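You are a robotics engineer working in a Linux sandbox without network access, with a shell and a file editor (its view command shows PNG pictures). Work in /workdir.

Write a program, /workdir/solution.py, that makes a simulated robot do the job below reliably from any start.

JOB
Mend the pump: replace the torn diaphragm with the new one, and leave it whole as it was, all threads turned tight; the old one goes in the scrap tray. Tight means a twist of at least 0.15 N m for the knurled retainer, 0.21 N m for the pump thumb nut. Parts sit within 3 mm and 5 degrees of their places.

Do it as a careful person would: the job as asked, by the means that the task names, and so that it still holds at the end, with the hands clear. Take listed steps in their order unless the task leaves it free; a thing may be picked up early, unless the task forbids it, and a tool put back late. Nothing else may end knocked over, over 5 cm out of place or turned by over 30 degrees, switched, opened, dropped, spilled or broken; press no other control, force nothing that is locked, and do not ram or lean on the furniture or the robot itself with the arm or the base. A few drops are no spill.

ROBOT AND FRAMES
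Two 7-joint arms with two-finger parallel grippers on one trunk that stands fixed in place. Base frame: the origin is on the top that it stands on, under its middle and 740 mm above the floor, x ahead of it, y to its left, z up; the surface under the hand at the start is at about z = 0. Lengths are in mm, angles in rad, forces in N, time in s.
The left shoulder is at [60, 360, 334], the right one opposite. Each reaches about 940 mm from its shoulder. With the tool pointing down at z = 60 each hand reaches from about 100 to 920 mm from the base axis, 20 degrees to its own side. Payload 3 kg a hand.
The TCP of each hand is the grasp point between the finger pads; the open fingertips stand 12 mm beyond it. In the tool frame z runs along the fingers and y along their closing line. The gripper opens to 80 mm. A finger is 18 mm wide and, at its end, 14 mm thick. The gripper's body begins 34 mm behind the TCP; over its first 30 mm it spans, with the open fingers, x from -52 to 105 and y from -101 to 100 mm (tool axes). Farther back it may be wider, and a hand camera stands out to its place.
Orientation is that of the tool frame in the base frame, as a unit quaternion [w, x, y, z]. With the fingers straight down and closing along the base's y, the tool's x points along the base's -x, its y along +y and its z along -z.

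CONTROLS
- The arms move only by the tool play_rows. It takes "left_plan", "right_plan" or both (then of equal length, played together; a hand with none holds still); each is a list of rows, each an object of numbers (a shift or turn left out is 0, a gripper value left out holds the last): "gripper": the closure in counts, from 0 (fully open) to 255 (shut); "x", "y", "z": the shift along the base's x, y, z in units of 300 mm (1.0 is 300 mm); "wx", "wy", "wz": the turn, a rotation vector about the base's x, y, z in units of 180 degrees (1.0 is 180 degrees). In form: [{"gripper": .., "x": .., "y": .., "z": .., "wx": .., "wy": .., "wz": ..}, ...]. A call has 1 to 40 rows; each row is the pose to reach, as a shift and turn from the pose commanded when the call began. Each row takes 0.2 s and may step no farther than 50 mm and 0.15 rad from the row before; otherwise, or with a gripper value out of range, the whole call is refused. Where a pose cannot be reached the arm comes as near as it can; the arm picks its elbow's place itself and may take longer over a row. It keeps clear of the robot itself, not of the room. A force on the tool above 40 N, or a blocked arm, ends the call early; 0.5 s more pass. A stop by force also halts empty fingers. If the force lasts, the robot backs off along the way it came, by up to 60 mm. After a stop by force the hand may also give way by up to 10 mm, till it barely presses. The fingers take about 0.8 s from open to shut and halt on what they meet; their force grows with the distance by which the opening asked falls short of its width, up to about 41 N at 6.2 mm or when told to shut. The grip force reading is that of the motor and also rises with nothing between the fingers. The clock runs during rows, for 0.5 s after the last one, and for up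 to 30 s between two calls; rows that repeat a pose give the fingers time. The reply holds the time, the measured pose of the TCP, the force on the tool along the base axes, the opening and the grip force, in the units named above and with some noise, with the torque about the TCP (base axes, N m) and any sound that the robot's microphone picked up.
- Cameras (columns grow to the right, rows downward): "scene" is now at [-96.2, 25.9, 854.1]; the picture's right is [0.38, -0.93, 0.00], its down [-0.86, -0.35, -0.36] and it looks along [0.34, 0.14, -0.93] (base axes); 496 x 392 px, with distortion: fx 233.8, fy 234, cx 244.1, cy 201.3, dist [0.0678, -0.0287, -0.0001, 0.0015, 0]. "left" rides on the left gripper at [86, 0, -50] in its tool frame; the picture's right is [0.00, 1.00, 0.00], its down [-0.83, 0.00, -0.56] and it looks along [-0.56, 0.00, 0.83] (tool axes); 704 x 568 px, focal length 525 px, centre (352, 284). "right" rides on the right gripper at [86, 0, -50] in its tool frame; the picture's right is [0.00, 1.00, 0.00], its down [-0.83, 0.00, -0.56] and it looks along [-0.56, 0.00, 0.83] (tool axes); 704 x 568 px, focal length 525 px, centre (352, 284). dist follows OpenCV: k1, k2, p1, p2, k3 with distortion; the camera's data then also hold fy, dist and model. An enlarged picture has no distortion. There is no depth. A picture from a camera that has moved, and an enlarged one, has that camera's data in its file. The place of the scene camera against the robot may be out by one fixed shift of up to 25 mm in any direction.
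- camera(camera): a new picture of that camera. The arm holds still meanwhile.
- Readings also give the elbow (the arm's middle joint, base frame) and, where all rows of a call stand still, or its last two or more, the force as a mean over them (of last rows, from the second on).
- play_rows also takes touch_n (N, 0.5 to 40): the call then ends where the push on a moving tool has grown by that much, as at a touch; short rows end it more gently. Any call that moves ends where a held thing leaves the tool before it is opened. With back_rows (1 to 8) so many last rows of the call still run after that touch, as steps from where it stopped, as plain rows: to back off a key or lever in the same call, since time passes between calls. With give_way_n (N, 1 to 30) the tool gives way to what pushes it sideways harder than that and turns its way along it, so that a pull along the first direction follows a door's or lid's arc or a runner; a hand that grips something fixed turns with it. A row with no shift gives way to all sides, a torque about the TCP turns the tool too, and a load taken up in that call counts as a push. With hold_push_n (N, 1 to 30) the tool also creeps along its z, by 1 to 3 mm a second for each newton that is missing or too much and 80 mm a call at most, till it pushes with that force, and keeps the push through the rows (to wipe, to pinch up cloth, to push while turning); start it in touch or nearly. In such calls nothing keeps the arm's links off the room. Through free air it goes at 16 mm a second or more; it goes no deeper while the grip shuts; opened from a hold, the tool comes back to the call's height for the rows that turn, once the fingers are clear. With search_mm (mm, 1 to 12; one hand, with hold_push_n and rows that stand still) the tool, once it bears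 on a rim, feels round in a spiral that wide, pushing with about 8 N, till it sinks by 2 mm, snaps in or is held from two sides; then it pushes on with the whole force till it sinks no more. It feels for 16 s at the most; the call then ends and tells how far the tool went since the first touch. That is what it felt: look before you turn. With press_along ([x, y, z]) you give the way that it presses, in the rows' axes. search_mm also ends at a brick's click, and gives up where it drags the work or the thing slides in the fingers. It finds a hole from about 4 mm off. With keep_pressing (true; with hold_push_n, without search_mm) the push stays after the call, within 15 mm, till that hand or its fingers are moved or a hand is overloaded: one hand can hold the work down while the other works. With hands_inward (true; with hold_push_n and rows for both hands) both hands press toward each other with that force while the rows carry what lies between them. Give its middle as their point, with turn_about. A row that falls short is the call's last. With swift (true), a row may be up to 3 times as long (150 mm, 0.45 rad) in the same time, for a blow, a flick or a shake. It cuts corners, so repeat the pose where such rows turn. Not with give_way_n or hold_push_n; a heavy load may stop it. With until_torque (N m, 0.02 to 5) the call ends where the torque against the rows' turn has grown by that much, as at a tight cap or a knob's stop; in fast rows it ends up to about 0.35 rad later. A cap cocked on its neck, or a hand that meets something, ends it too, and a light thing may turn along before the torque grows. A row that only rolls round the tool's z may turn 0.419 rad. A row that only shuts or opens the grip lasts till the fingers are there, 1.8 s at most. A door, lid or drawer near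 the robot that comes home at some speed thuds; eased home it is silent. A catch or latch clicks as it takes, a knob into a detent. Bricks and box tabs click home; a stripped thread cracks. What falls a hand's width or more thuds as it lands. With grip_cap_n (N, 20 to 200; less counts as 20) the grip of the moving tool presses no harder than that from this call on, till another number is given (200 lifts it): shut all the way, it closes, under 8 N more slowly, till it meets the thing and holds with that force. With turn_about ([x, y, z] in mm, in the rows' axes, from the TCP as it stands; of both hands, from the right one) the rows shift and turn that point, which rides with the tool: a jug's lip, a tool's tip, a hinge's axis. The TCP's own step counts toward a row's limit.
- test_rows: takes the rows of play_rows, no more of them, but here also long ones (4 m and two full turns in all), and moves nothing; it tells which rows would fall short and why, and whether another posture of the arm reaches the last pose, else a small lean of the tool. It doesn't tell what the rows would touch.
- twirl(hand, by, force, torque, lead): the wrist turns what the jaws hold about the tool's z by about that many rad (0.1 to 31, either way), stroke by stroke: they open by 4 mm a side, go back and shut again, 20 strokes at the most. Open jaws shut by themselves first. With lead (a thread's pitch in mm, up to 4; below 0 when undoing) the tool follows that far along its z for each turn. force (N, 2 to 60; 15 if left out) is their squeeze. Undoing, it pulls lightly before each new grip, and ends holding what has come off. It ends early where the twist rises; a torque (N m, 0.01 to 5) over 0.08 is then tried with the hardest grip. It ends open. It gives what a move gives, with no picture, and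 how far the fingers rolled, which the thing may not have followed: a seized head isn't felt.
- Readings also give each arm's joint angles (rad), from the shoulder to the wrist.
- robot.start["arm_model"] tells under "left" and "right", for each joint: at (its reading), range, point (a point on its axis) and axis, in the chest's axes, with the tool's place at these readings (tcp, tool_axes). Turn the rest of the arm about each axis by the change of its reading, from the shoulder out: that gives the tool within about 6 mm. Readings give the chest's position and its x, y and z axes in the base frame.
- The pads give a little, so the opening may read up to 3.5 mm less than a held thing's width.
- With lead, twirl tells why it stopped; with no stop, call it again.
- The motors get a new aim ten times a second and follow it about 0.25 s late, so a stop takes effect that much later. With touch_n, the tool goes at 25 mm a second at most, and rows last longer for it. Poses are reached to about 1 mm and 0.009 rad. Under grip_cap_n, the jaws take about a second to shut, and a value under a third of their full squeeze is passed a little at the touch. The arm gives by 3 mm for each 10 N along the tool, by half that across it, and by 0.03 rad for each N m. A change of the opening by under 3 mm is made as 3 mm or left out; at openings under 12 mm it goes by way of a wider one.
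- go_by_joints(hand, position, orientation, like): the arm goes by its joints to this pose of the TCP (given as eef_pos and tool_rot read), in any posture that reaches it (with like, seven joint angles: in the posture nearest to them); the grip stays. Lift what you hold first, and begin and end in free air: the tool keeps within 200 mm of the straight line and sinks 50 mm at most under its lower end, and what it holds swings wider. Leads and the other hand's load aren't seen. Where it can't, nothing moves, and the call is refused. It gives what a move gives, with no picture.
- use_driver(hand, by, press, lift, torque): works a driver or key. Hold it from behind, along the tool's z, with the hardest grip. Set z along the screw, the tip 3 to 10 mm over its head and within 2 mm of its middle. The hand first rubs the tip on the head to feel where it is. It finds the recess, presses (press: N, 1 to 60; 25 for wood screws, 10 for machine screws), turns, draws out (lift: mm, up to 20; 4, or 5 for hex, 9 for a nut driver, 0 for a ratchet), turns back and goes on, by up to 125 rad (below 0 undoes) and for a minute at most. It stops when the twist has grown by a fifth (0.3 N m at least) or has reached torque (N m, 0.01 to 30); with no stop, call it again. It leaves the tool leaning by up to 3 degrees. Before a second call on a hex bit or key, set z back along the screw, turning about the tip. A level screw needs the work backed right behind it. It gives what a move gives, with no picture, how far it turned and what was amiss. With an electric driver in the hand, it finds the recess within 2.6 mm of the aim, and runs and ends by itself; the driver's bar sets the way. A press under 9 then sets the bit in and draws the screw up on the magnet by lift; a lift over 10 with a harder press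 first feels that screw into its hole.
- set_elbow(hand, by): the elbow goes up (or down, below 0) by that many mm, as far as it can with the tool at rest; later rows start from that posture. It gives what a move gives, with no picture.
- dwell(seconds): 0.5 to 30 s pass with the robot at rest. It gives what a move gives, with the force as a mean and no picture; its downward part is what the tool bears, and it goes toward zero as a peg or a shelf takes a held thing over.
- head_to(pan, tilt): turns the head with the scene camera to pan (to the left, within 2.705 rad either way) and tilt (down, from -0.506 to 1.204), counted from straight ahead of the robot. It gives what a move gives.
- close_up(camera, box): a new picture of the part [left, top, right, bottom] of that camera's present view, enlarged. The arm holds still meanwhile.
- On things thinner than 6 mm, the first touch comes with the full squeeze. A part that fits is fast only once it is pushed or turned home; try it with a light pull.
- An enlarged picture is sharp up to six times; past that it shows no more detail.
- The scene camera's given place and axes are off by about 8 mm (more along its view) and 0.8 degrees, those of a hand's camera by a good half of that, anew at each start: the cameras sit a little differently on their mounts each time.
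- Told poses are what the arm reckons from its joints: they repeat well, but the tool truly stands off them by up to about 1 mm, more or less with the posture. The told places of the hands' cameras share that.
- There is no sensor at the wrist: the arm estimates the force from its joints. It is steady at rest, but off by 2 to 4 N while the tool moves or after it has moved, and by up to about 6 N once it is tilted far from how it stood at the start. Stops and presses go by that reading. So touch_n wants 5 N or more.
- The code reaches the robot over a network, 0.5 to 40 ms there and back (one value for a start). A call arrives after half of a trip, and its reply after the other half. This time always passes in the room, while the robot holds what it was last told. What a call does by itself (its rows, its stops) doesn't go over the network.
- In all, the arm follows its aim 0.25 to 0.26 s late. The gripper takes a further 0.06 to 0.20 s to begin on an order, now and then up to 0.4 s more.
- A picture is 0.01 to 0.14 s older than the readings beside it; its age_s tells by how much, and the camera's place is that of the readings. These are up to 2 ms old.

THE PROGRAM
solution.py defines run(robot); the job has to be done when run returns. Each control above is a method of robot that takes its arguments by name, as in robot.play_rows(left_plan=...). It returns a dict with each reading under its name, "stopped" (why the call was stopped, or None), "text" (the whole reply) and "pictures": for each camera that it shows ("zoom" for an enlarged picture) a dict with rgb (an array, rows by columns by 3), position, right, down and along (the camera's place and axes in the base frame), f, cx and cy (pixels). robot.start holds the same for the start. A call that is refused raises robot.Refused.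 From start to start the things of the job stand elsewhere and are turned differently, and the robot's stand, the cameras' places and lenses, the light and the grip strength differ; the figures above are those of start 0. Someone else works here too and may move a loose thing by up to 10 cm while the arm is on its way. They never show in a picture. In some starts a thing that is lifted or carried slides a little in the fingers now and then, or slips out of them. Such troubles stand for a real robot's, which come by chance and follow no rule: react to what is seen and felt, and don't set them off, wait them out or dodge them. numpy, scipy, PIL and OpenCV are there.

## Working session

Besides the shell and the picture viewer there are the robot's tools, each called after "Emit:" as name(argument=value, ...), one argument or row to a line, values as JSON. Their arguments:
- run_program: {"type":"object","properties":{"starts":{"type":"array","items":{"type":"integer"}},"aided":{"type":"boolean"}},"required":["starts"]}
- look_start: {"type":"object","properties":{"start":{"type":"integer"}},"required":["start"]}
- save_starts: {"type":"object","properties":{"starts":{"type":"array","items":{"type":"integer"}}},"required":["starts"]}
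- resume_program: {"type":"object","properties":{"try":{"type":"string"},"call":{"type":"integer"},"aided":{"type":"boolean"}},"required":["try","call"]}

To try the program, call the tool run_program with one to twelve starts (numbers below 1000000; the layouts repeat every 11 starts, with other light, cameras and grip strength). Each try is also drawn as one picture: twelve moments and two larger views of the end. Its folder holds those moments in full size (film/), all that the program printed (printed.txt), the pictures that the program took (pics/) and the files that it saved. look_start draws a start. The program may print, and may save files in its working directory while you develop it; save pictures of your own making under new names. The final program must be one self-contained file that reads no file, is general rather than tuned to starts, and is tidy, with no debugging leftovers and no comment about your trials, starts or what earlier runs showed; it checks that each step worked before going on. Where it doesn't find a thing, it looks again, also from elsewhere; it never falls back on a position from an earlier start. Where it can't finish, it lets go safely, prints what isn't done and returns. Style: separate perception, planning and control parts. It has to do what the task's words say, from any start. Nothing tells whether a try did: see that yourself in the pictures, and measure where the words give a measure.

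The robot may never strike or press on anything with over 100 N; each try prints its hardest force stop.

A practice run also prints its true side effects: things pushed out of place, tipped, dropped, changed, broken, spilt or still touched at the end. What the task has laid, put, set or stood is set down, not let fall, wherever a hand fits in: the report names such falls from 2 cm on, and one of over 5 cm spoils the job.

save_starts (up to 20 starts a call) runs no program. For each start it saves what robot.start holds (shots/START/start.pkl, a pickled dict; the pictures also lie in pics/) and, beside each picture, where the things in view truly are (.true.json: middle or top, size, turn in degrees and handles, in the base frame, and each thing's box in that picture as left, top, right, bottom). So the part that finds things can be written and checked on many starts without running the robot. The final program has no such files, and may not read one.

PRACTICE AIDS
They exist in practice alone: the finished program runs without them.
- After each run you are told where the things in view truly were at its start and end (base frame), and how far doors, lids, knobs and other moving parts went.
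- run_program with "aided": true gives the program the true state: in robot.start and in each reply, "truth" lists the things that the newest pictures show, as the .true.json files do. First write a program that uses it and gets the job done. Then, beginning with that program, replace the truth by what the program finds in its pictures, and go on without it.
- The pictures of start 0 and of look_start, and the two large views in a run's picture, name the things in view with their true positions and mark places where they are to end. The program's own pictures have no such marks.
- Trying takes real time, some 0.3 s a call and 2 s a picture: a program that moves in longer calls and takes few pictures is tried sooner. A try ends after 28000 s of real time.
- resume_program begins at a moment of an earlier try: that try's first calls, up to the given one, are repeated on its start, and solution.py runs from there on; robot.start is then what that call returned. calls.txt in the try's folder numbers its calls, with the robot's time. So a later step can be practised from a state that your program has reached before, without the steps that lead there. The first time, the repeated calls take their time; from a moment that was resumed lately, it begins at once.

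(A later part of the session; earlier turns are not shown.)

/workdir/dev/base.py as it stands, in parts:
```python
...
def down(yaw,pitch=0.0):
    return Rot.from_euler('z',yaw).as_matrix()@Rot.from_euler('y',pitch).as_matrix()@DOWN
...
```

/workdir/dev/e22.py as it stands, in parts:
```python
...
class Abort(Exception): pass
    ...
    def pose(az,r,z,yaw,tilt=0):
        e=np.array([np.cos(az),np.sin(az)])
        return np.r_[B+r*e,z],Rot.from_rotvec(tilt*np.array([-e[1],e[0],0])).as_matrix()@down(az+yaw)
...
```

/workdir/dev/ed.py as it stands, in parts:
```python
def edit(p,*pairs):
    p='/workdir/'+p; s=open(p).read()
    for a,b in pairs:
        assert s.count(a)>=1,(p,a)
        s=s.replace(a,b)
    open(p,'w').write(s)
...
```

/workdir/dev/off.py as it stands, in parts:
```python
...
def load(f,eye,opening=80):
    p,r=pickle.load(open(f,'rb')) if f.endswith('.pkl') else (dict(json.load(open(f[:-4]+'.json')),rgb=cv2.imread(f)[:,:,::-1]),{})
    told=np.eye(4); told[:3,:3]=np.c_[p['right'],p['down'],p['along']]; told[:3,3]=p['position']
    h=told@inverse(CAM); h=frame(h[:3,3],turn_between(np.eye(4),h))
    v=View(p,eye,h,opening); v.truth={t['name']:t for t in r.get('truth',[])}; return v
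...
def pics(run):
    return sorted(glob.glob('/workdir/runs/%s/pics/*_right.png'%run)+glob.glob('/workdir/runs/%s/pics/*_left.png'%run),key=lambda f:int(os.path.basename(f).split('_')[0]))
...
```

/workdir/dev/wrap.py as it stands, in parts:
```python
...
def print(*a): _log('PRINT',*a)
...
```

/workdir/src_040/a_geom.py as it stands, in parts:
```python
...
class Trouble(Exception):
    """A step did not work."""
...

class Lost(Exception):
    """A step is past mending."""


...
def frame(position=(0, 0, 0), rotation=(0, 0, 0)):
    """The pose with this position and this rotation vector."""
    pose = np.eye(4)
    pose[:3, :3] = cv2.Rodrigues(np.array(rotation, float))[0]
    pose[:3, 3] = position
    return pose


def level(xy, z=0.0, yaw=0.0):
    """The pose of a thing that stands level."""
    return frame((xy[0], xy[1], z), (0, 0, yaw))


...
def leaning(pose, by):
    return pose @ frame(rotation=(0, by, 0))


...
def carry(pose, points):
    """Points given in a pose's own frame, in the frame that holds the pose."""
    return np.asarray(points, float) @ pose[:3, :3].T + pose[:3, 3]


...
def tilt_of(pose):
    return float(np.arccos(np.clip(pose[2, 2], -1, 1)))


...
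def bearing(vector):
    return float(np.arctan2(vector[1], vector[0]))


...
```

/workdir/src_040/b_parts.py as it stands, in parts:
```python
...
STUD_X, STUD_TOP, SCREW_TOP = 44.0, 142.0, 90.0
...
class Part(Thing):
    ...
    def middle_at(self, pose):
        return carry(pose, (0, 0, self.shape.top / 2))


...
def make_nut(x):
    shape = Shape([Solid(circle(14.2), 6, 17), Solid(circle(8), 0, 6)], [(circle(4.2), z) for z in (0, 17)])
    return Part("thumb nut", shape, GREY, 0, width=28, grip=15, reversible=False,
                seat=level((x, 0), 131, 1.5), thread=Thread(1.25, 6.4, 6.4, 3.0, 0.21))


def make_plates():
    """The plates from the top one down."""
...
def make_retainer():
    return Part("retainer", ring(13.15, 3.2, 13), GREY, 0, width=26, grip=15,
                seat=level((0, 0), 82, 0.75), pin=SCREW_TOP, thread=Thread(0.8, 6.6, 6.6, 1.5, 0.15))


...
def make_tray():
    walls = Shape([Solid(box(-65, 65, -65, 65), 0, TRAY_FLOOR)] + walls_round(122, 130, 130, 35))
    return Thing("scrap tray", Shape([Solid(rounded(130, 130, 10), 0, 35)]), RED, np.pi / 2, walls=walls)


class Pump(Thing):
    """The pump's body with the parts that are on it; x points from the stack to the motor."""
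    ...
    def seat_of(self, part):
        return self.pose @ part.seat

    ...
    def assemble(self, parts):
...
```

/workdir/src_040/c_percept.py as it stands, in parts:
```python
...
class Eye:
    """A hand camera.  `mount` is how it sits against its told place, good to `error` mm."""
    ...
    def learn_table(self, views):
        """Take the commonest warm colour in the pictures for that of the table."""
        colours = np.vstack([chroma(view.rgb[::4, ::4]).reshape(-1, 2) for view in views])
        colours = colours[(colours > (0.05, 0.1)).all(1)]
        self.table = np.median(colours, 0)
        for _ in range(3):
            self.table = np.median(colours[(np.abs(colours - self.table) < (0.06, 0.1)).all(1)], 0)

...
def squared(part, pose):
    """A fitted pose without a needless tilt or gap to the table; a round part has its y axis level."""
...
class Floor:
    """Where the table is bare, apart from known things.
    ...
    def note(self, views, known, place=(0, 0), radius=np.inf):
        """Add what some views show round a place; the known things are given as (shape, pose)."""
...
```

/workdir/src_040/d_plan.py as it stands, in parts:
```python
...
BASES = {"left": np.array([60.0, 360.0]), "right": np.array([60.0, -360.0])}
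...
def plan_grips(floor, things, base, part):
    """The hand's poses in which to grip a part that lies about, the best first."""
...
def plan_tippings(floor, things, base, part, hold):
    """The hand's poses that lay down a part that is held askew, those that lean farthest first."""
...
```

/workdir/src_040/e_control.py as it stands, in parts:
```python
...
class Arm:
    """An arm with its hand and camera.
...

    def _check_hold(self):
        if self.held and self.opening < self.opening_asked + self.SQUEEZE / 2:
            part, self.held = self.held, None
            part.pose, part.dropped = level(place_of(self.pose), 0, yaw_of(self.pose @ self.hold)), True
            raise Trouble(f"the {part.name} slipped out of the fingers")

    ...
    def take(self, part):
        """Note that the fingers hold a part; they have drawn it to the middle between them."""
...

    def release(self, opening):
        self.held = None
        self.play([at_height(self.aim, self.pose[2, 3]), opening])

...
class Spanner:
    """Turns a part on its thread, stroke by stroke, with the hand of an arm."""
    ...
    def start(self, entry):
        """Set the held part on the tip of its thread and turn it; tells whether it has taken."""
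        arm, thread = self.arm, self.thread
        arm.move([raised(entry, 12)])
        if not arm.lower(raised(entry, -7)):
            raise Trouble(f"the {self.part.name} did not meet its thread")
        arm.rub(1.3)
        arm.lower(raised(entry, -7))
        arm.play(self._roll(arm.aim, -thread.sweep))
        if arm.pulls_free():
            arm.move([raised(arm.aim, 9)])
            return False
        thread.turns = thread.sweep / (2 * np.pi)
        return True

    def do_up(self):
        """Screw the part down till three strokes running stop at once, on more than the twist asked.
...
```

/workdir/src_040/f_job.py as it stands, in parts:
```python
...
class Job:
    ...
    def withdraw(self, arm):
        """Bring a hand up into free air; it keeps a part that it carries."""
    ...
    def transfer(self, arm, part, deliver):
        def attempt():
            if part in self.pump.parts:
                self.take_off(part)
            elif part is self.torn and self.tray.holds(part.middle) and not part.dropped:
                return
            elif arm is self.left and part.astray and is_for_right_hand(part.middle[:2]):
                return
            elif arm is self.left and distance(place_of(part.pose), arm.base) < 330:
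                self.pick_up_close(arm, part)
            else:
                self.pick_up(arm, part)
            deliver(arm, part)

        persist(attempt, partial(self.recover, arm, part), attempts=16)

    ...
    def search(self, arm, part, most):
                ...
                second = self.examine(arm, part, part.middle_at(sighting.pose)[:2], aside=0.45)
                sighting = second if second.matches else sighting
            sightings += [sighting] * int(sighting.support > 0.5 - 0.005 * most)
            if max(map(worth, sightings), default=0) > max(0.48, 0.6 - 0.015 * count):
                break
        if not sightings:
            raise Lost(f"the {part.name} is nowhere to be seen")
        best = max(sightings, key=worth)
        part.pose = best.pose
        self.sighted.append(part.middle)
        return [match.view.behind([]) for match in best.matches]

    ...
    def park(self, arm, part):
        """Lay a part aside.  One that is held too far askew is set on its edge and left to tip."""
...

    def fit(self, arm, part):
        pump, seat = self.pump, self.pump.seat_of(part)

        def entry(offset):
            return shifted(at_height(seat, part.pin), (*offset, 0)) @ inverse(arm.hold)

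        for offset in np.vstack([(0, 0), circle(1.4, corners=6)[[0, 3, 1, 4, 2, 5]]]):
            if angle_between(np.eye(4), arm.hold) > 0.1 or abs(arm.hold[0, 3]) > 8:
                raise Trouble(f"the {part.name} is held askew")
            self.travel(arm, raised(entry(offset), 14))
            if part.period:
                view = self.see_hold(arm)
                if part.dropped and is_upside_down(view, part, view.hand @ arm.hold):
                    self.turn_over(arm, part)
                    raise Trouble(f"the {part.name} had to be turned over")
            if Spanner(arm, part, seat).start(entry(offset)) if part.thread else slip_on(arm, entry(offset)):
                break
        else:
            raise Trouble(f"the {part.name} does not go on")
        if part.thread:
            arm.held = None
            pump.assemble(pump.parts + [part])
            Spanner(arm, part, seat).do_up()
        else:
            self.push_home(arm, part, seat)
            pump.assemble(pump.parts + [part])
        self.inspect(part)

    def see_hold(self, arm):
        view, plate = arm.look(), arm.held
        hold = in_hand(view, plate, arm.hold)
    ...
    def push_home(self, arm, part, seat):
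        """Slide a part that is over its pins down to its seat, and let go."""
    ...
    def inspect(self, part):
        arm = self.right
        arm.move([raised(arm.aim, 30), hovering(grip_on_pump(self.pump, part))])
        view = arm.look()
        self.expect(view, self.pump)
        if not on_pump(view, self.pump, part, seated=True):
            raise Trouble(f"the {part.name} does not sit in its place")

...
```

View /tmp/c.png

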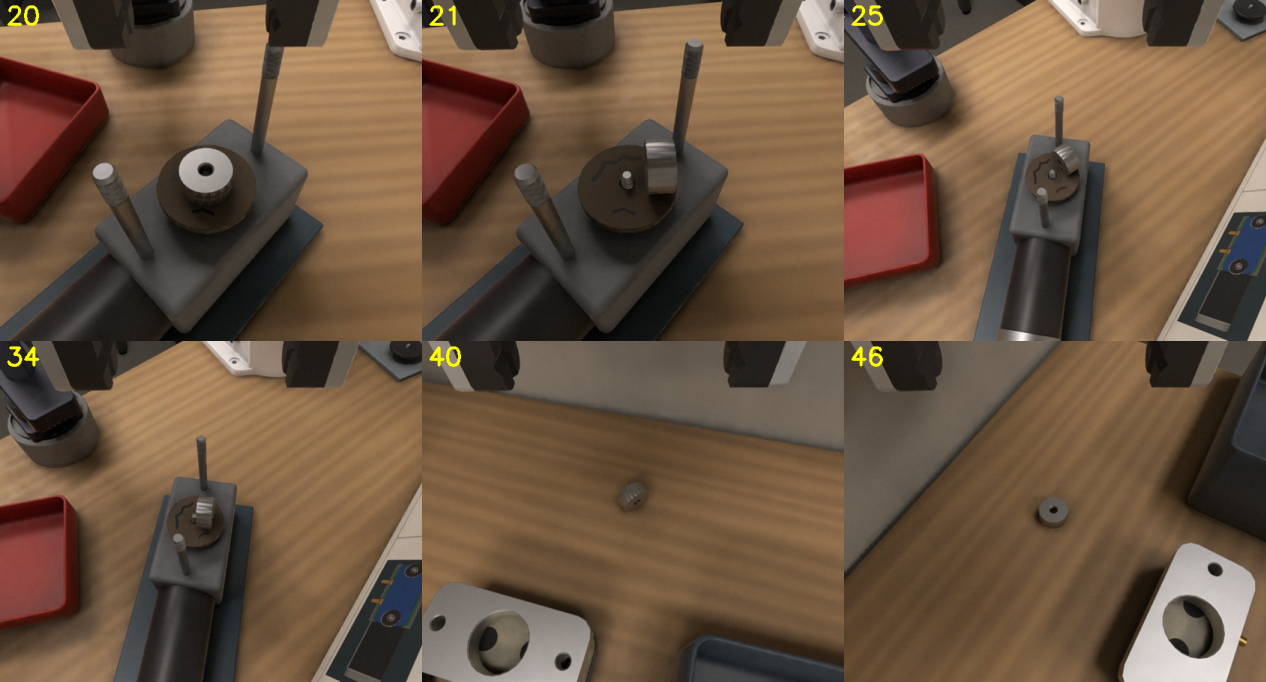

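```bash
cd /workdir; for f in $(grep -lE "FALLEN thumb nut|WATCH thumb" runs/*/log.txt); do r=$(grep -E "FALLEN thumb nut|WATCH thumb" $f | tail -1 | sed 's/.*tint//;s/.*WATCH//' | cut -c1-150); echo "$f $r | step $(grep STEP $f | tail -1 | awk '{print $3}') | $(grep -c 'PRINT.*nut did not meet' $f) $(grep -c 'PRINT.*nut does not' $f) $(grep -c 'mended' $f)"; done; grep -l "did not meet its thread" runs/*/printed.txt; sed -n '/^def plan_layings/,/^def plan_drags/p' src/d_plan.py; grep -n "def make_nut" -A22 src/b_parts.py
```

```text
runs/027_start22/log.txt  thumb nut [([259.0, -170.0, 12.0], -85.0, 44, [-8.0, 32.0]), ([293.0, -83.0, 9.0], -109.0, 180, [0.0, 17.0])] | step 8 | 0 0 0
runs/027_start23/log.txt  thumb nut [([105.0, 99.0, 9.0], -7.0, 180, [0.0, 17.0]), ([263.0, -177.0, 9.0], 30.0, 180, [0.0, 17.0])] | step 8 | 0 0 0
runs/027_start24/log.txt  thumb nut [([384.0, -161.0, 9.0], -153.0, 0, [0.0, 17.0]), ([539.0, -276.0, 15.0], 177.0, 90, [-5.0, 34.0])] | step 8 | 0 0 0
runs/027_start25/log.txt  thumb nut [([342.0, -81.0, 9.0], 68.0, 180, [0.0, 17.0]), ([288.0, -100.0, 9.0], -106.0, 0, [0.0, 17.0])] | step 8 | 0 0 0
runs/027_start26/log.txt  thumb nut [([285.0, -150.0, 15.0], -137.0, 90, [-2.0, 32.0]), ([297.0, -171.0, 9.0], -85.0, 0, [0.0, 17.0])] | step 8 | 0 0 0
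runs/027_start27/log.txt  thumb nut [([247.0, 115.0, 139.0], 61.0, 180, [131.0, 148.0]), ([226.0, 27.0, 23.0], -125.0, 90, [2.0, 43.0])] | step 8 | 0 0 0
runs/027_start28/log.txt  thumb nut [([345.0, -159.0, 9.0], -32.0, 0, [0.0, 17.0]), ([293.0, -105.0, 12.0], -120.0, 45, [-6.0, 30.0])] | step 8 | 0 0 0
runs/027_start29/log.txt  thumb nut [([288.0, -97.0, 9.0], -106.0, 0, [0.0, 17.0]), ([333.0, -81.0, 9.0], -25.0, 180, [0.0, 17.0])] | step 8 | 0 0 0
runs/027_start31/log.txt  thumb nut [([362.0, -2.0, 9.0], 77.0, 180, [0.0, 17.0]), ([309.0, -85.0, 15.0], -66.0, 90, [-6.0, 35.0])] | step 8 | 0 0 0
runs/027_start32/log.txt  thumb nut [([229.0, 117.0, 139.0], -32.0, 0, [131.0, 148.0]), ([280.0, -80.0, 9.0], -111.0, 0, [0.0, 17.0])] | step 8 | 0 0 0
runs/028_start42/log.txt  thumb nut [([352.0, -169.0, 9.0], -12.0, 0, [0.0, 17.0]), ([288.0, -99.0, 9.0], -110.0, 0, [0.0, 17.0])] | step 2 | 0 0 0
runs/028_start43/log.txt  thumb nut [([353.0, -170.0, 9.0], -155.0, 0, [0.0, 17.0]), ([289.0, -99.0, 9.0], -148.0, 0, [0.0, 17.0])] | step 2 | 0 0 0
runs/028_start44/log.txt  thumb nut [([392.0, -121.0, 9.0], 8.0, 0, [0.0, 17.0]), ([288.0, -99.0, 9.0], -89.0, 0, [0.0, 17.0])] | step 2 | 0 0 0
runs/028_start45/log.txt  thumb nut [([368.0, -49.0, 9.0], -124.0, 0, [0.0, 17.0]), ([312.0, -121.0, 9.0], 169.0, 0, [0.0, 17.0])] | step 2 | 0 0 0
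runs/028_start46/log.txt  0.80 [([230.0, 51.0, 139.0], -52.0, 0), ([413.0, -167.0, 15.0], -95.0, 90)] | step 2 | 0 0 0
runs/028_start47/log.txt  1.00 [([192.0, 149.0, 139.0], -61.0, 0), ([205.0, -218.0, 9.0], -28.0, 180)] | step 2 | 0 0 0
runs/028_start48/log.txt  thumb nut [([344.0, -161.0, 9.0], -79.0, 0, [0.0, 17.0]), ([304.0, -90.0, 9.0], -73.0, 0, [0.0, 17.0])] | step 2 | 0 0 0
runs/028_start49/log.txt  0.95 [([339.0, 18.0, 15.0], 69.0, 90), ([279.0, -89.0, 9.0], -109.0, 0)] | step 2 | 0 0 0
runs/028_start50/log.txt  thumb nut [([352.0, -168.0, 9.0], -78.0, 0, [0.0, 17.0]), ([288.0, -99.0, 9.0], 167.0, 0, [0.0, 17.0])] | step 2 | 0 0 0
runs/028_start51/log.txt  thumb nut [([287.0, -101.0, 9.0], -112.0, 0, [0.0, 17.0]), ([398.0, 60.0, 9.0], 171.0, 180, [0.0, 17.0])] | step 2 | 0 0 0
runs/029_start54/log.txt  1.00 [] | step 19 | 0 1 0
runs/031_start67/log.txt  1.00 [] | step 16 | 0 0 0
runs/031_start74/log.txt  0.86 [] | step 20 | 0 0 1
runs/034_start78/log.txt  0.76 [([277.0, -91.0, 15.0], -150.0, 90), ([-1580.0, -407.0, -725.0], -178.0, 90)] | step 15 | 0 0 0
runs/034_start79/log.txt  1.00 [([440.0, -110.0, 9.0], -92.0, 0), ([380.0, -118.0, 9.0], -94.0, 0)] | step 15 | 0 0 0
runs/035_start91/log.txt  thumb nut [([352.0, -159.0, 9.0], -102.0, 0, [0.0, 17.0]), ([289.0, -102.0, 9.0], -106.0, 0, [0.0, 17.0])] | step 9 | 0 0 0
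runs/035_start92/log.txt  thumb nut [([109.0, 191.0, 139.0], -82.0, 0, [131.0, 148.0]), ([185.0, 235.0, 139.0], 89.0, 0, [131.0, 148.0])] | step 20 | 0 0 1
runs/035_start93/log.txt  thumb nut [([440.0, -30.0, 9.0], -109.0, 0, [0.0, 17.0]), ([384.0, -119.0, 9.0], 2.0, 0, [0.0, 17.0])] | step 15 | 0 0 0
runs/035_start95/log.txt  thumb nut [([161.0, 237.0, 139.0], 113.0, 0, [131.0, 148.0]), ([146.0, 151.0, 139.0], -29.0, 0, [131.0, 148.0])] | step 20 | 0 0 1
runs/035_start97/log.txt  thumb nut [([232.0, 197.0, 139.0], -95.0, 0, [131.0, 148.0]), ([189.0, 120.0, 139.0], -52.0, 0, [131.0, 148.0])] | step 20 | 0 0 1
runs/035_start98/log.txt  1.00 [([344.0, -160.0, 9.0], -107.0, 0), ([307.0, -110.0, 9.0], -124.0, 0)] | step 16 | 0 0 0
runs/037_start113/log.txt  1.00 [([193.0, 145.0, 139.0], -61.0, 0), ([54.0, -47.0, 9.0], -111.0, 180)] | step 1 | 0 0 0
runs/037_start115/log.txt  thumb nut [([185.0, 260.0, 139.0], -47.0, 0, [131.0, 148.0]), ([160.0, 175.0, 139.0], -107.0, 0, [131.0, 148.0])] | step 20 | 0 0 1
runs/037_start116/log.txt  thumb nut [([151.0, 224.0, 139.0], -170.0, 0, [131.0, 148.0]), ([205.0, 155.0, 140.0], 27.0, 0, [131.0, 148.0])] | step 20 | 0 0 1
runs/037_start117/log.txt  thumb nut [([288.0, -91.0, 9.0], 7.0, 0, [0.0, 17.0]), ([330.0, -160.0, 9.0], 153.0, 0, [0.0, 17.0])] | step 16 | 0 0 0
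runs/037_start118/log.txt  thumb nut [([344.0, -160.0, 9.0], -15.0, 0, [0.0, 17.0]), ([280.0, -89.0, 9.0], -111.0, 0, [0.0, 17.0])] | step 20 | 0 0 1
runs/037_start119/log.txt  1.00 [([394.0, -160.0, 9.0], 77.0, 0), ([288.0, -100.0, 9.0], -101.0, 0)] | step 16 | 0 0 0
runs/037_start120/log.txt  thumb nut [([344.0, -160.0, 9.0], -62.0, 0, [0.0, 17.0]), ([287.0, -99.0, 9.0], -109.0, 0, [0.0, 17.0])] | step 20 | 0 0 1
runs/037_start121/log.txt  thumb nut [([392.0, -109.0, 9.0], -109.0, 0, [0.0, 17.0]), ([288.0, -100.0, 9.0], -83.0, 0, [0.0, 17.0])] | step 11 | 0 0 0
runs/037_start122/log.txt  thumb nut [([124.0, 227.0, 139.0], -156.0, 0, [131.0, 148.0]), ([144.0, 141.0, 139.0], 61.0, 0, [131.0, 148.0])] | step 20 | 0 0 1
runs/037_start123/log.txt  thumb nut [([130.0, 176.0, 139.0], -127.0, 0, [131.0, 148.0]), ([174.0, 99.0, 140.0], -134.0, 0, [131.0, 148.0])] | step 20 | 0 0 1
runs/041_start167/printed.txt
def plan_layings(floor, things, base, part, spot, hold):
    """The hand's poses that lay a held part on a spot, as upright as the hand can hold it."""
    hand = setting_down(part, hold, np.clip(-pitch_of(hold), *LEANS))
    poses = [turned(spot, turn - yaw_of(hand @ hold)) @ hand for turn in ALL_TURNS]
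    liking = (3000 if part.period else 20) * np.abs(ALL_TURNS)
    return rank_poses(floor, things, base, poses, part.width + PLAY, liking)


def on_end(plate):
    """The hand's pose that stands a plate, gripped `BY_END`, on its other end, leaning past upright.

    It is given in the frame of the plate as that lies after tipping over.
    """
    return shifted(setting_down(plate, inverse(BY_END), 1.02), (-40, 0, 0))


def plan_room(floor, things, base, hands):
    """Poses of a plate on the table with room for a hand in some poses against it, the best first."""
    spots = np.array([level((x, y), 0, yaw) for x in range(330, 660, 10) for y in range(-220, 0, 10)
                      for yaw in np.pi / 12 * np.arange(-11, 13)])
    cost = np.zeros(len(spots))
    for hand in hands:
        palms = carry_all(hovering(spots @ hand, 15), palm_points())
        margins = np.where(carry(hand, palm_points())[:, 2] < 110, 30, 14)
        cost += 60 * shortfall(floor.gaps(palms), margins).max(1)
    spots, cost = spots[np.argsort(cost)[:1500]], np.sort(cost)[:1500]
    footprint = [(x, y, 0) for x, y in product(range(-60, 61, 20), range(-45, 46, 18))]
    cost += 5 * crowding(floor, things, carry_all(spots, footprint))
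    for poses in (spots @ hand for hand in hands):
        cost += assess(floor, things, poses, 65, 15)[1] + [awkwardness(floor, base, pose) for pose in poses]
    distinct = []
    for spot in spots[np.argsort(cost)[:300]]:
        if not is_among(spot, distinct, 45):
            distinct.append(spot)
    return distinct[:12]


def plan_tippings(floor, things, base, part, hold):
    """The hand's poses that lay down a part that is held askew, those that lean farthest first."""
    upright, poses = frame((0, 0, max(part.grip, FINGERTIP))), []
    for lean in np.unique(np.clip(-pitch_of(hold), np.linspace(LEANS[0], -LEANS[1], 3), LEANS[1])):
        hand = setting_down(part, hold, lean)
        poses += [spot @ hand for spot in plan_room(floor, things, base, [hand, hovering(hand), upright])]
    gaps = assess(floor, things, poses, part.width + PLAY)[0]
    return [pose for pose, gap in zip(poses, gaps) if gap > min(gaps.max() - 1, 3)]


def plan_drags(floor, things, base, tray, goal):
204:def make_nut(x):
205-    shape = Shape([Solid(circle(14.2), 6, 17), Solid(circle(8), 0, 6)], [(circle(4.2), z) for z in (0, 17)])
206-    return Part("thumb nut", shape, GREY, 0, width=28, grip=15, reversible=False,
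207-                seat=level((x, 0), 131, 1.5), thread=Thread(1.25, 6.4, 6.4, 3.0, 0.21))
208-
209-
210-def make_plates():
211-    """The plates from the top one down."""
212-    block = plate(50, 20)
213-    barbs = [(box(x - 3.3, x + 3.3, -45, -31), 10) for x in (-17.5, 17.5)]
214-    block = Shape(block.solids + [Solid(box(-23, 23, -45, -25), 5, 9.5, False)], block.marks + barbs)
215-    gasket = plate(56, 4, [circle(12, x) for x in (-17, 17)])
216-    valve = plate(48, 9, [circle(8, x) for x in (-17, 17)])
217-    chamber = plate(56, 16, [circle(19)])
218-    plates = [Part("pump head", block, BLUE, 2 * np.pi, width=50, grip=14, seat=level((0, 0), 111),
219-                   badge=patch(14, 27, -20, -16, 20)),
220-              Part("head gasket", gasket, GREEN, np.pi, width=55, grip=5, seat=level((0, 0), 107)),
221-              Part("valve plate", valve, BEIGE, np.pi, width=48, grip=13.3, seat=level((0, 0), 98),
222-                   badge=patch(18, 32, -3, 3, 9)),
223-              Part("chamber plate", chamber, GREY, np.pi, width=56, grip=17, seat=level((0, 0), 82),
224-                   walls=Shape(walls_round(36, 110, 56, 16)))]
225-    for stand, part in zip(plates, plates[1:]):
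226-        part.stand = stand
```

```bash
cd /workdir; grep -n "reversible\|\.dropped" src/*.py; sed -n '/^class Part/,/^def make_nut/p' src/b_parts.py; sed -n '/^def make_retainer/,/^def make_tray/p' src/b_parts.py; sed -n '/^def setting_down/,/^def plan_layings/p' src/d_plan.py; grep -n "reversible" -B22 -A14 src/c_percept.py; grep -n "def pitch_of" -A5 src/a_geom.py;  grep -n "def leaning" -A4 src/a_geom.py
```

```text
src/b_parts.py:172:    reversible: bool = True
src/b_parts.py:206:    return Part("thumb nut", shape, GREY, 0, width=28, grip=15, reversible=False,
src/c_percept.py:309:            for tilt in np.pi / 10 * np.arange(6 if part.reversible else 11)
src/e_control.py:60:            part.pose, part.dropped = level(place_of(self.pose), 0, yaw_of(self.pose @ self.hold)), True
src/f_job.py:250:            elif part is self.torn and self.tray.holds(part.middle) and not part.dropped:
src/f_job.py:527:        part.pose, part.dropped = level(place_of(arm.pose @ arm.hold), TRAY_FLOOR), False
src/f_job.py:568:                if part.dropped and is_upside_down(view, part, view.hand @ arm.hold):
class Part(Thing):
    """A part of the pump.

    `seat` is its pose on the pump, turned as the hand has to hold it; `pin` is the height of
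    the stud or screw that it goes over; `grip` is the TCP's height over its underside, and
    `lowest` the least height of the TCP at which the hand clears the pump.  A part may be laid
    on another one, its `stand`: that saves room, and the fingers get well round a thin part.
    It is `astray` if it lies where no hand of the robot has laid it, and `dropped` once it has
    slipped out of the fingers.  A plate's `badge` is a patch, beside the fingers, of a mark that
    only its upper face bears.
    """
    width: float = 0.0
    grip: float = 0.0
    seat: np.ndarray = None
    pin: float = STUD_TOP
    lowest: float = 99.0
    reversible: bool = True
    thread: Thread = None
    stand: Thing = None
    astray: bool = False
    dropped: bool = False
    badge: np.ndarray = None

    @property
    def middle(self):
        return self.middle_at(self.pose)

    def middle_at(self, pose):
        return carry(pose, (0, 0, self.shape.top / 2))


def plate(width, height, marks=()):
    holes = [circle(4.5, x) for x in (-STUD_X, STUD_X)]
    return Shape([Solid(rounded(112, width, 12), 0, height)],
                 [(outline, height) for outline in holes + list(marks)])


def ring(radius, bore, height):
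    return Shape([Solid(circle(radius), 0, height)], [(circle(bore), z) for z in (0, height)])


def walls_round(gap, length, width, height):
    """The solids of a block with a square gap through its middle."""
    x, y, inner = length / 2, width / 2, gap / 2
    sides = [box(-x, x, -y, -inner), box(-x, x, inner, y), box(-x, -inner, -y, y), box(inner, x, -y, y)]
    return [Solid(side, 0, height) for side in sides]


def make_nut(x):
def make_retainer():
    return Part("retainer", ring(13.15, 3.2, 13), GREY, 0, width=26, grip=15,
                seat=level((0, 0), 82, 0.75), pin=SCREW_TOP, thread=Thread(0.8, 6.6, 6.6, 1.5, 0.15))


def make_diaphragm(name, colour, stand):
    return Part(name, ring(26, 3.6, 4), colour, 0, width=50.5, grip=7,
                seat=level((0, 0), 78, 0.62), pin=SCREW_TOP, lowest=85, stand=stand)


def make_tray():
def setting_down(part, hold, lean):
    """The pose of a leaning hand whose part touches the table, with its middle over the origin."""
    hand = leaning(np.eye(4), lean)
    x, y, _ = part.middle_at(hand @ hold)
    return shifted(hand, (-x, -y, -carry(hand @ hold, part.shape.points)[:, 2].min()))


def plan_layings(floor, things, base, part, spot, hold):
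287-
288-def hints(view, thing, guess, radius, allowed=None):
289-    """Level poses within `radius` of a guess at which the picture looks like the thing's face."""
290-    period = min(thing.period, np.pi)
291-    poses = [turned(guess, turn) for turn in (np.arange(-period / 2, period / 2, 0.07) if period else [0])]
292-    return scan([view], thing, poses, carry(guess, (0, 0, thing.shape.top)), radius, [0], False, allowed)
293-
294-
295-def seek(view, thing, guess, radius):
296-    """The thing if it stands level within `radius` of the guess."""
297-    flips = (0, np.pi) if thing.period > np.pi else (0,)
298-    return best_of(seek_near(view, thing, turned(hint.pose, flip))
299-                   for hint in hints(view, thing, guess, radius)[:2] for flip in flips)
300-
301-
302-def attitudes(part):
303-    """The ways in which a part may be turned after a fall."""
304-    if part.period:
305-        tips = ((0, 0, 0), (0.5, 0, 0), (-0.5, 0, 0), (0, 0.3, 0), (0, -0.3, 0))
306-        yaws = yaw_of(part.pose) + np.arange(-part.period / 2, part.period / 2, 0.08)
307-        return [level((0, 0), 0, yaw) @ frame(rotation=tip) for yaw, tip in product(yaws, tips)]
308-    return [leaning(level((0, 0), 0, yaw), tilt)
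309:            for tilt in np.pi / 10 * np.arange(6 if part.reversible else 11)
310-            for yaw in np.linspace(0, 2 * np.pi, 1 + int(19 * np.sin(tilt)), endpoint=False)]
311-
312-
313-def squared(part, pose):
314-    """A fitted pose without a needless tilt or gap to the table; a round part has its y axis level."""
315-    tilt, middle = tilt_of(pose), part.middle_at(pose)
316-    if np.sin(tilt) < (0.05 if part.period else 0.1):
317-        yaw, tilt = yaw_of(pose if part.period else part.pose), np.pi * round(tilt / np.pi)
318-        middle[2] = part.shape.top / 2 if middle[2] < part.shape.top / 2 + 3 else middle[2]
319-    elif part.period:
320-        return pose
321-    else:
322-        yaw = bearing(pose[:2, 2])
323-    return leaning(frame(middle, (0, 0, yaw)), tilt) @ frame((0, 0, -part.shape.top / 2))
100:def pitch_of(pose):
101-    """How far a pose's z axis leans toward x."""
102-    return float(np.arctan2(pose[0, 2], pose[2, 2]))
103-
104-
105-def angle_between(start, end):
59:def leaning(pose, by):
60-    return pose @ frame(rotation=(0, by, 0))
61-
62-
63-def at_height(pose, z):
```

```bash
cd /workdir; python3 - <<'E'
exec(open('dev/ed.py').read())
edit('src/a_geom.py',
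('''class Lost(Exception):''','''class Misfit(Trouble):
    """A part does not go on its pins or its thread."""


class Lost(Exception):'''))
edit('src/b_parts.py',
('''    slipped out of the fingers.  A plate's `badge` is a patch, beside the fingers, of a mark that
    only its upper face bears.
''','''    slipped out of the fingers.  A plate's `badge` is a patch, beside the fingers, of a mark that
    only its upper face bears.  A `reversible` part looks the same upside down; `facing` is where
    its upper face is taken to have pointed when it last left the fingers.
'''),
('''    badge: np.ndarray = None

''','''    badge: np.ndarray = None
    facing: tuple = (0.0, 0.0, 1.0)

'''),
('''        return carry(pose, (0, 0, self.shape.top / 2))

''','''        return carry(pose, (0, 0, self.shape.top / 2))

    def likelier(self, pose):
        """A pose that was seen, or its reverse if that is nearer to how a threaded part was left."""
        if self.thread and self.reversible and pose[:3, 2] @ self.facing < 0:
            return leaning(pose @ frame((0, 0, self.shape.top)), np.pi)
        return pose

'''))
edit('src/e_control.py',
('''            part, self.held = self.held, None
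''','''            part = self.held
            self._let_go()
'''),
('''    def _check_hold(self):
''','''    def _let_go(self):
        if self.held:
            self.held.facing = (self.pose @ self.hold)[:3, 2]
        self.held = None

    def _check_hold(self):
'''),
('''    def release(self, opening):
        self.held = None
''','''    def release(self, opening):
        self._let_go()
'''),
('''raise Trouble(f"the {self.part.name} did not meet its thread")''','''raise Misfit(f"the {self.part.name} did not meet its thread")'''))
edit('src/f_job.py',
('''        part.pose = best.pose
''','''        part.pose = part.likelier(best.pose)
'''),
('attempts=16)','attempts=18)'),
('''    def fit(self, arm, part):
        pump, seat = self.pump, self.pump.seat_of(part)

        def entry(offset):''','''    def fit(self, arm, part):
        """Put a held part in its place.  A fallen one that will not take its thread may be upside down."""
        pump, seat = self.pump, self.pump.seat_of(part)
        try:
            self.set_on(arm, part, seat)
        except Misfit:
            if part.dropped and part.thread and part.reversible:
                self.withdraw(arm)
                self.park(arm, part)
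                part.facing = np.negative(part.facing)
            raise
        if part.thread:
            arm.held = None
            pump.assemble(pump.parts + [part])
            Spanner(arm, part, seat).do_up()
        else:
            self.push_home(arm, part, seat)
            pump.assemble(pump.parts + [part])
        self.inspect(part)

    def set_on(self, arm, part, seat):
        """Get a held part over the tips of its pins, or started on its thread."""
        def entry(offset):'''),
('''                break
        else:
            raise Trouble(f"the {part.name} does not go on")
        if part.thread:
            arm.held = None
            pump.assemble(pump.parts + [part])
            Spanner(arm, part, seat).do_up()
        else:
            self.push_home(arm, part, seat)
            pump.assemble(pump.parts + [part])
        self.inspect(part)
''','''                return
        raise Misfit(f"the {part.name} does not go on")
'''))
E
python3 dev/lint.py; diff -r src_040 src; cat > /tmp/t3.py <<'E'
exec(open('/workdir/dev/off.py').read())
r=make_retainer(); pump=Pump([]); pump.pose=level((255,33),0,-0.9); tray=make_tray(); tray.pose=level((136,-129),0,-0.5)
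fl=Floor(); things=[pump,tray]; base=BASES['right']
class A: pass
r.astray=True; r.facing=np.array((0,0,-1.)); r.pose=level((497,-70),0,-1.57); r.pose=r.likelier(r.pose)
for k in range(4):
    print('lying tilt',round(np.degrees(tilt_of(r.pose))),'middle',np.round(r.middle,1))
    g=plan_grips(fl,things,base,r)[0]
    a=Arm.__new__(Arm); a.pose=g; a.take(r); hold=a.hold
    print(' grip tilt',round(np.degrees(tilt_of(g))),'z',round(g[2,3],1),'hold tilt',round(np.degrees(tilt_of(hold))))
    if tilt_of(hold)<0.1: break
    p=plan_tippings(fl,things,base,r,hold)[0]; q=p@hold; t=np.degrees(tilt_of(q)); print(' release tilt',round(t))
    r.facing=q[:3,2]
    m=r.middle_at(q)
    if 63<t<117: m[2]=13.15; seen=leaning(frame(m,(0,0,bearing(q[:2,2])+np.pi)),np.pi/2)@frame((0,0,-6.5))
    else: seen=level(m[:2],0,0.3)
    r.pose=r.likelier(squared(r,seen))
E
python3 /tmp/t3.py
```

```text
diff -r src_040/a_geom.py src/a_geom.py
25a26,29
> class Misfit(Trouble):
>     """A part does not go on its pins or its thread."""
> 
> 
diff -r src_040/b_parts.py src/b_parts.py
165c165,166
<     only its upper face bears.
---
>     only its upper face bears.  A `reversible` part looks the same upside down; `facing` is where
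>     its upper face is taken to have pointed when it last left the fingers.
177a179
>     facing: tuple = (0.0, 0.0, 1.0)
184a187,192
> 
>     def likelier(self, pose):
>         """A pose that was seen, or its reverse if that is nearer to how a threaded part was left."""
>         if self.thread and self.reversible and pose[:3, 2] @ self.facing < 0:
>             return leaning(pose @ frame((0, 0, self.shape.top)), np.pi)
>         return pose
diff -r src_040/e_control.py src/e_control.py
56a57,61
>     def _let_go(self):
>         if self.held:
>             self.held.facing = (self.pose @ self.hold)[:3, 2]
>         self.held = None
> 
59c64,65
<             part, self.held = self.held, None
---
>             part = self.held
>             self._let_go()
176c182
<         self.held = None
---
>         self._let_go()
282c288
<             raise Trouble(f"the {self.part.name} did not meet its thread")
---
>             raise Misfit(f"the {self.part.name} did not meet its thread")
diff -r src_040/f_job.py src/f_job.py
260c260
<         persist(attempt, partial(self.recover, arm, part), attempts=16)
---
>         persist(attempt, partial(self.recover, arm, part), attempts=18)
367c367
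<         part.pose = best.pose
---
>         part.pose = part.likelier(best.pose)
556a557
>         """Put a held part in its place.  A fallen one that will not take its thread may be upside down."""
557a559,574
>         try:
>             self.set_on(arm, part, seat)
>         except Misfit:
>             if part.dropped and part.thread and part.reversible:
>                 self.withdraw(arm)
>                 self.park(arm, part)
>                 part.facing = np.negative(part.facing)
>             raise
>         if part.thread:
>             arm.held = None
>             pump.assemble(pump.parts + [part])
>             Spanner(arm, part, seat).do_up()
>         else:
>             self.push_home(arm, part, seat)
>             pump.assemble(pump.parts + [part])
>         self.inspect(part)
558a576,577
>     def set_on(self, arm, part, seat):
>         """Get a held part over the tips of its pins, or started on its thread."""
572,582c591,592
<                 break
<         else:
<             raise Trouble(f"the {part.name} does not go on")
<         if part.thread:
<             arm.held = None
<             pump.assemble(pump.parts + [part])
<             Spanner(arm, part, seat).do_up()
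<         else:
<             self.push_home(arm, part, seat)
<             pump.assemble(pump.parts + [part])
<         self.inspect(part)
---
>                 return
>         raise Misfit(f"the {part.name} does not go on")
lying tilt 180 middle [497.  -70.    6.5]
Traceback (most recent call last):
  File "/tmp/t3.py", line 9, in <module>
    a=Arm.__new__(Arm); a.pose=g; a.take(r); hold=a.hold
      ^^^
NameError: name 'Arm' is not defined
```

```bash
cd /workdir; sed -i "1a exec(open('/workdir/src/e_control.py').read())" /tmp/t3.py; python3 /tmp/t3.py; timeout 100 python3 dev/mock2.py 2 1 2>&1 | tail -3 | cut -c1-150; grep -n "\.hold = \|held = \|held, " src/*.py
```

```text
lying tilt 180 middle [497.  -70.    6.5]
 grip tilt 0 z 19.0 hold tilt 180
 release tilt 131
lying tilt 180 middle [520.  -10.    6.5]
 grip tilt 0 z 19.0 hold tilt 180
 release tilt 131
lying tilt 180 middle [520.  -10.    6.5]
 grip tilt 0 z 19.0 hold tilt 180
 release tilt 131
lying tilt 180 middle [520.  -10.    6.5]
 grip tilt 0 z 19.0 hold tilt 180
 release tilt 131
see that the tray is in its place             t 1808 calls 699 cpu 0.0 [281.   2. 226.]
put the pump back in its place                t 1849 calls 716 cpu 0.2 [293. 170. 400.]
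1853.50000000022 156
src/e_control.py:22:        self.held = self.hold = None
src/e_control.py:60:        self.held = None
src/e_control.py:179:        self.held, self.hold = part, hold
src/f_job.py:265:        held = arm.held
src/f_job.py:568:            arm.held = None
src/f_job.py:599:        arm.hold = hold
src/f_job.py:664:        """Lay down what is still held, and bring both hands clear."""
```

```bash
cd /workdir; cat > /tmp/t3.py <<'E'
exec(open('/workdir/dev/off.py').read())
exec(open('/workdir/src/e_control.py').read())
fs=pics('041_start167'); eye=Eye(); vs=[load(fs[i],eye) for i in (2,3,4)]; eye.learn_table(vs)
pump=Pump([make_nut(x) for x in (STUD_X,-STUD_X)]+make_plates()); tray=make_tray(); tray.pose=level((136,-129),0,np.radians(-29))
fl=Floor(); fl.note(vs,[(pump.shape,level((154,139),0,np.radians(-60))),(tray.shape,tray.pose)])
pump=Pump([]); pump.pose=level((255,33),0,-0.9)
st=make_plates()[3]; st.pose=level((485,-170),33,-1.9); hd=make_plates()[0]; hd.pose=level((485,-170),0,-1.9)
n1=make_nut(1); n1.pose=level((362,-161)); n2=make_nut(1); n2.pose=level((450,-110))
things=[pump,tray,st,hd,n1,n2]; base=BASES['right']
for r,place in ((make_retainer(),(497,-70)),(make_retainer(),(400,-40)),(make_retainer(),(300,-100)),(make_nut(0),(497,-70))):
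  print(r.name,place)
  r.astray=True; r.facing=np.array((0,0,-1.)); r.pose=leaning(level(place,r.shape.top,-1.57),np.pi)
  for k in range(4):
    g=plan_grips(fl,things,base,r)[0]
    a=Arm.__new__(Arm); a.pose=g; a.take(r); hold=a.hold
    print('  lying',round(np.degrees(tilt_of(r.pose))),np.round(r.middle,1),'grip tilt',round(np.degrees(tilt_of(g))),'z',round(g[2,3],1),'hold tilt',round(np.degrees(tilt_of(hold))),end='')
    if tilt_of(hold)<0.1: print(); break
    p=plan_tippings(fl,things,base,r,hold)[0]; q=p@hold; t=np.degrees(tilt_of(q)); print(' release tilt',round(t))
    r.facing=q[:3,2]
    m=r.middle_at(q)
    if 63<t<117: m[2]=13.15; seen=leaning(frame(m,(0,0,bearing(q[:2,2])+np.pi*r.reversible)),np.pi/2)@frame((0,0,-r.shape.top/2))
    else: seen=level(m[:2],0,0.3) if r.reversible or t<90 else leaning(level(m[:2],17,0.3),np.pi)
    r.pose=r.likelier(squared(r,seen))
E
python3 /tmp/t3.py
```

```text
retainer (497, -70)
  lying 180 [497.  -70.    6.5] grip tilt 0 z 15.0 hold tilt 180 release tilt 131
  lying 180 [ 620.  -160.     6.5] grip tilt 24 z 15.2 hold tilt 156 release tilt 118
  lying 180 [ 620.  -220.     6.5] grip tilt 24 z 15.2 hold tilt 156 release tilt 118
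  lying 180 [ 620.  -220.     6.5] grip tilt 24 z 15.2 hold tilt 156 release tilt 118
retainer (400, -40)
  lying 180 [400.  -40.    6.5] grip tilt 12 z 15.0 hold tilt 168 release tilt 140
  lying 180 [ 640.  -160.     6.5] grip tilt 24 z 15.2 hold tilt 156 release tilt 118
  lying 180 [ 620.  -220.     6.5] grip tilt 24 z 15.2 hold tilt 156 release tilt 118
  lying 180 [ 620.  -220.     6.5] grip tilt 24 z 15.2 hold tilt 156 release tilt 118
retainer (300, -100)
  lying 180 [ 300.  -100.     6.5] grip tilt 0 z 19.0 hold tilt 180 release tilt 131
  lying 180 [ 620.  -160.     6.5] grip tilt 24 z 15.2 hold tilt 156 release tilt 118
  lying 180 [ 620.  -220.     6.5] grip tilt 24 z 15.2 hold tilt 156 release tilt 118
  lying 180 [ 620.  -220.     6.5] grip tilt 24 z 15.2 hold tilt 156 release tilt 118
thumb nut (497, -70)
  lying 180 [497.  -70.    8.5] grip tilt 0 z 15.0 hold tilt 180 release tilt 131
  lying 180 [ 620.  -220.     8.5] grip tilt 24 z 15.2 hold tilt 156 release tilt 118
  lying 180 [ 610.  -200.     8.5] grip tilt 24 z 15.2 hold tilt 156 release tilt 118
  lying 180 [ 610.  -200.     8.5] grip tilt 24 z 15.2 hold tilt 156 release tilt 118
```

```bash
cd /workdir; cmp solution.py dev/solution_040.py && echo same; wc -l solution.py; ls runs | tail -14; ls runs/041_start164 runs/041_start164/film; tail -25 runs/041_start164/printed.txt
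```

```text
same
2354 solution.py
040_start156
040_start157
041_start158
041_start159
041_start160
041_start161
041_start162
041_start163
041_start164
041_start165
041_start166
041_start167
041_start168
041_start169
runs/041_start164:
calls.txt
film
film.png
pics
printed.txt
solution.py

runs/041_start164/film:
00_0s.png
01_55s.png
02_92s.png
03_165s.png
04_234s.png
05_329s.png
06_456s.png
07_635s.png
08_833s.png
09_1029s.png
10_1204s.png
11_1379s.png
Trouble: the thumb nut slipped out of the fingers.
The pump is mended.
```

```bash
cd /workdir; for s in 158 159 160 161 162 163 164 165 166 167 168 169; do echo "== $s: $(tail -3 runs/041_start$s/printed.txt | tr '\n' '|' | cut -c1-300)"; done; grep -nE "open\(|np\.load|imread|imwrite|pickle|truth|start [0-9]|trial|DEBUG|debug" solution.py | head
```

```text
== 158: Trouble: the right arm did not get there: out of reach.|Trouble: the right arm did not get there: out of reach.|The pump is mended.|
== 159: The pump is mended.|
== 160: The pump is mended.|
== 161: The pump is mended.|
== 162: Trouble: the thumb nut may not stand upright yet.|Trouble: the chamber plate slipped out of the fingers.|The pump is mended.|
== 163: Trouble: the retainer slipped out of the fingers.|The pump is mended.|
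== 164: Trouble: the thumb nut slipped out of the fingers.|The pump is mended.|
== 165: Trouble: the fingers shut to 18 mm, not 26 mm.|Trouble: the chamber plate slipped out of the fingers.|The pump is mended.|
== 166: The pump is mended.|
== 167: Trouble: the retainer did not meet its thread.|Trouble: the retainer did not meet its thread.|Giving up: that went wrong too often.  Not done: fit the retainer; fit the chamber plate; fit the valve plate; fit the head gasket; fit the pump head; fit the thumb nut; fit the thumb nut; check the twist o
== 168: The pump is mended.|
== 169: The pump is mended.|
```

```bash
cd /workdir; python3 - <<'E'
from PIL import Image
import glob
for s in (164,):
    im=Image.open(f'runs/041_start{s}/film.png'); print(im.size)
    print(Image.open(glob.glob(f'runs/041_start{s}/film/11_*')[0]).size)
E
ls runs/041_start164/pics | wc -l; ls runs/041_start164/pics | tail -12
```

```text
(1280, 1000)
(640, 400)
138
645_right.json
645_right.png
651_right.json
651_right.png
663_right.json
663_right.png
668_right.json
668_right.png
687_right.json
687_right.png
703_right.json
703_right.png
```

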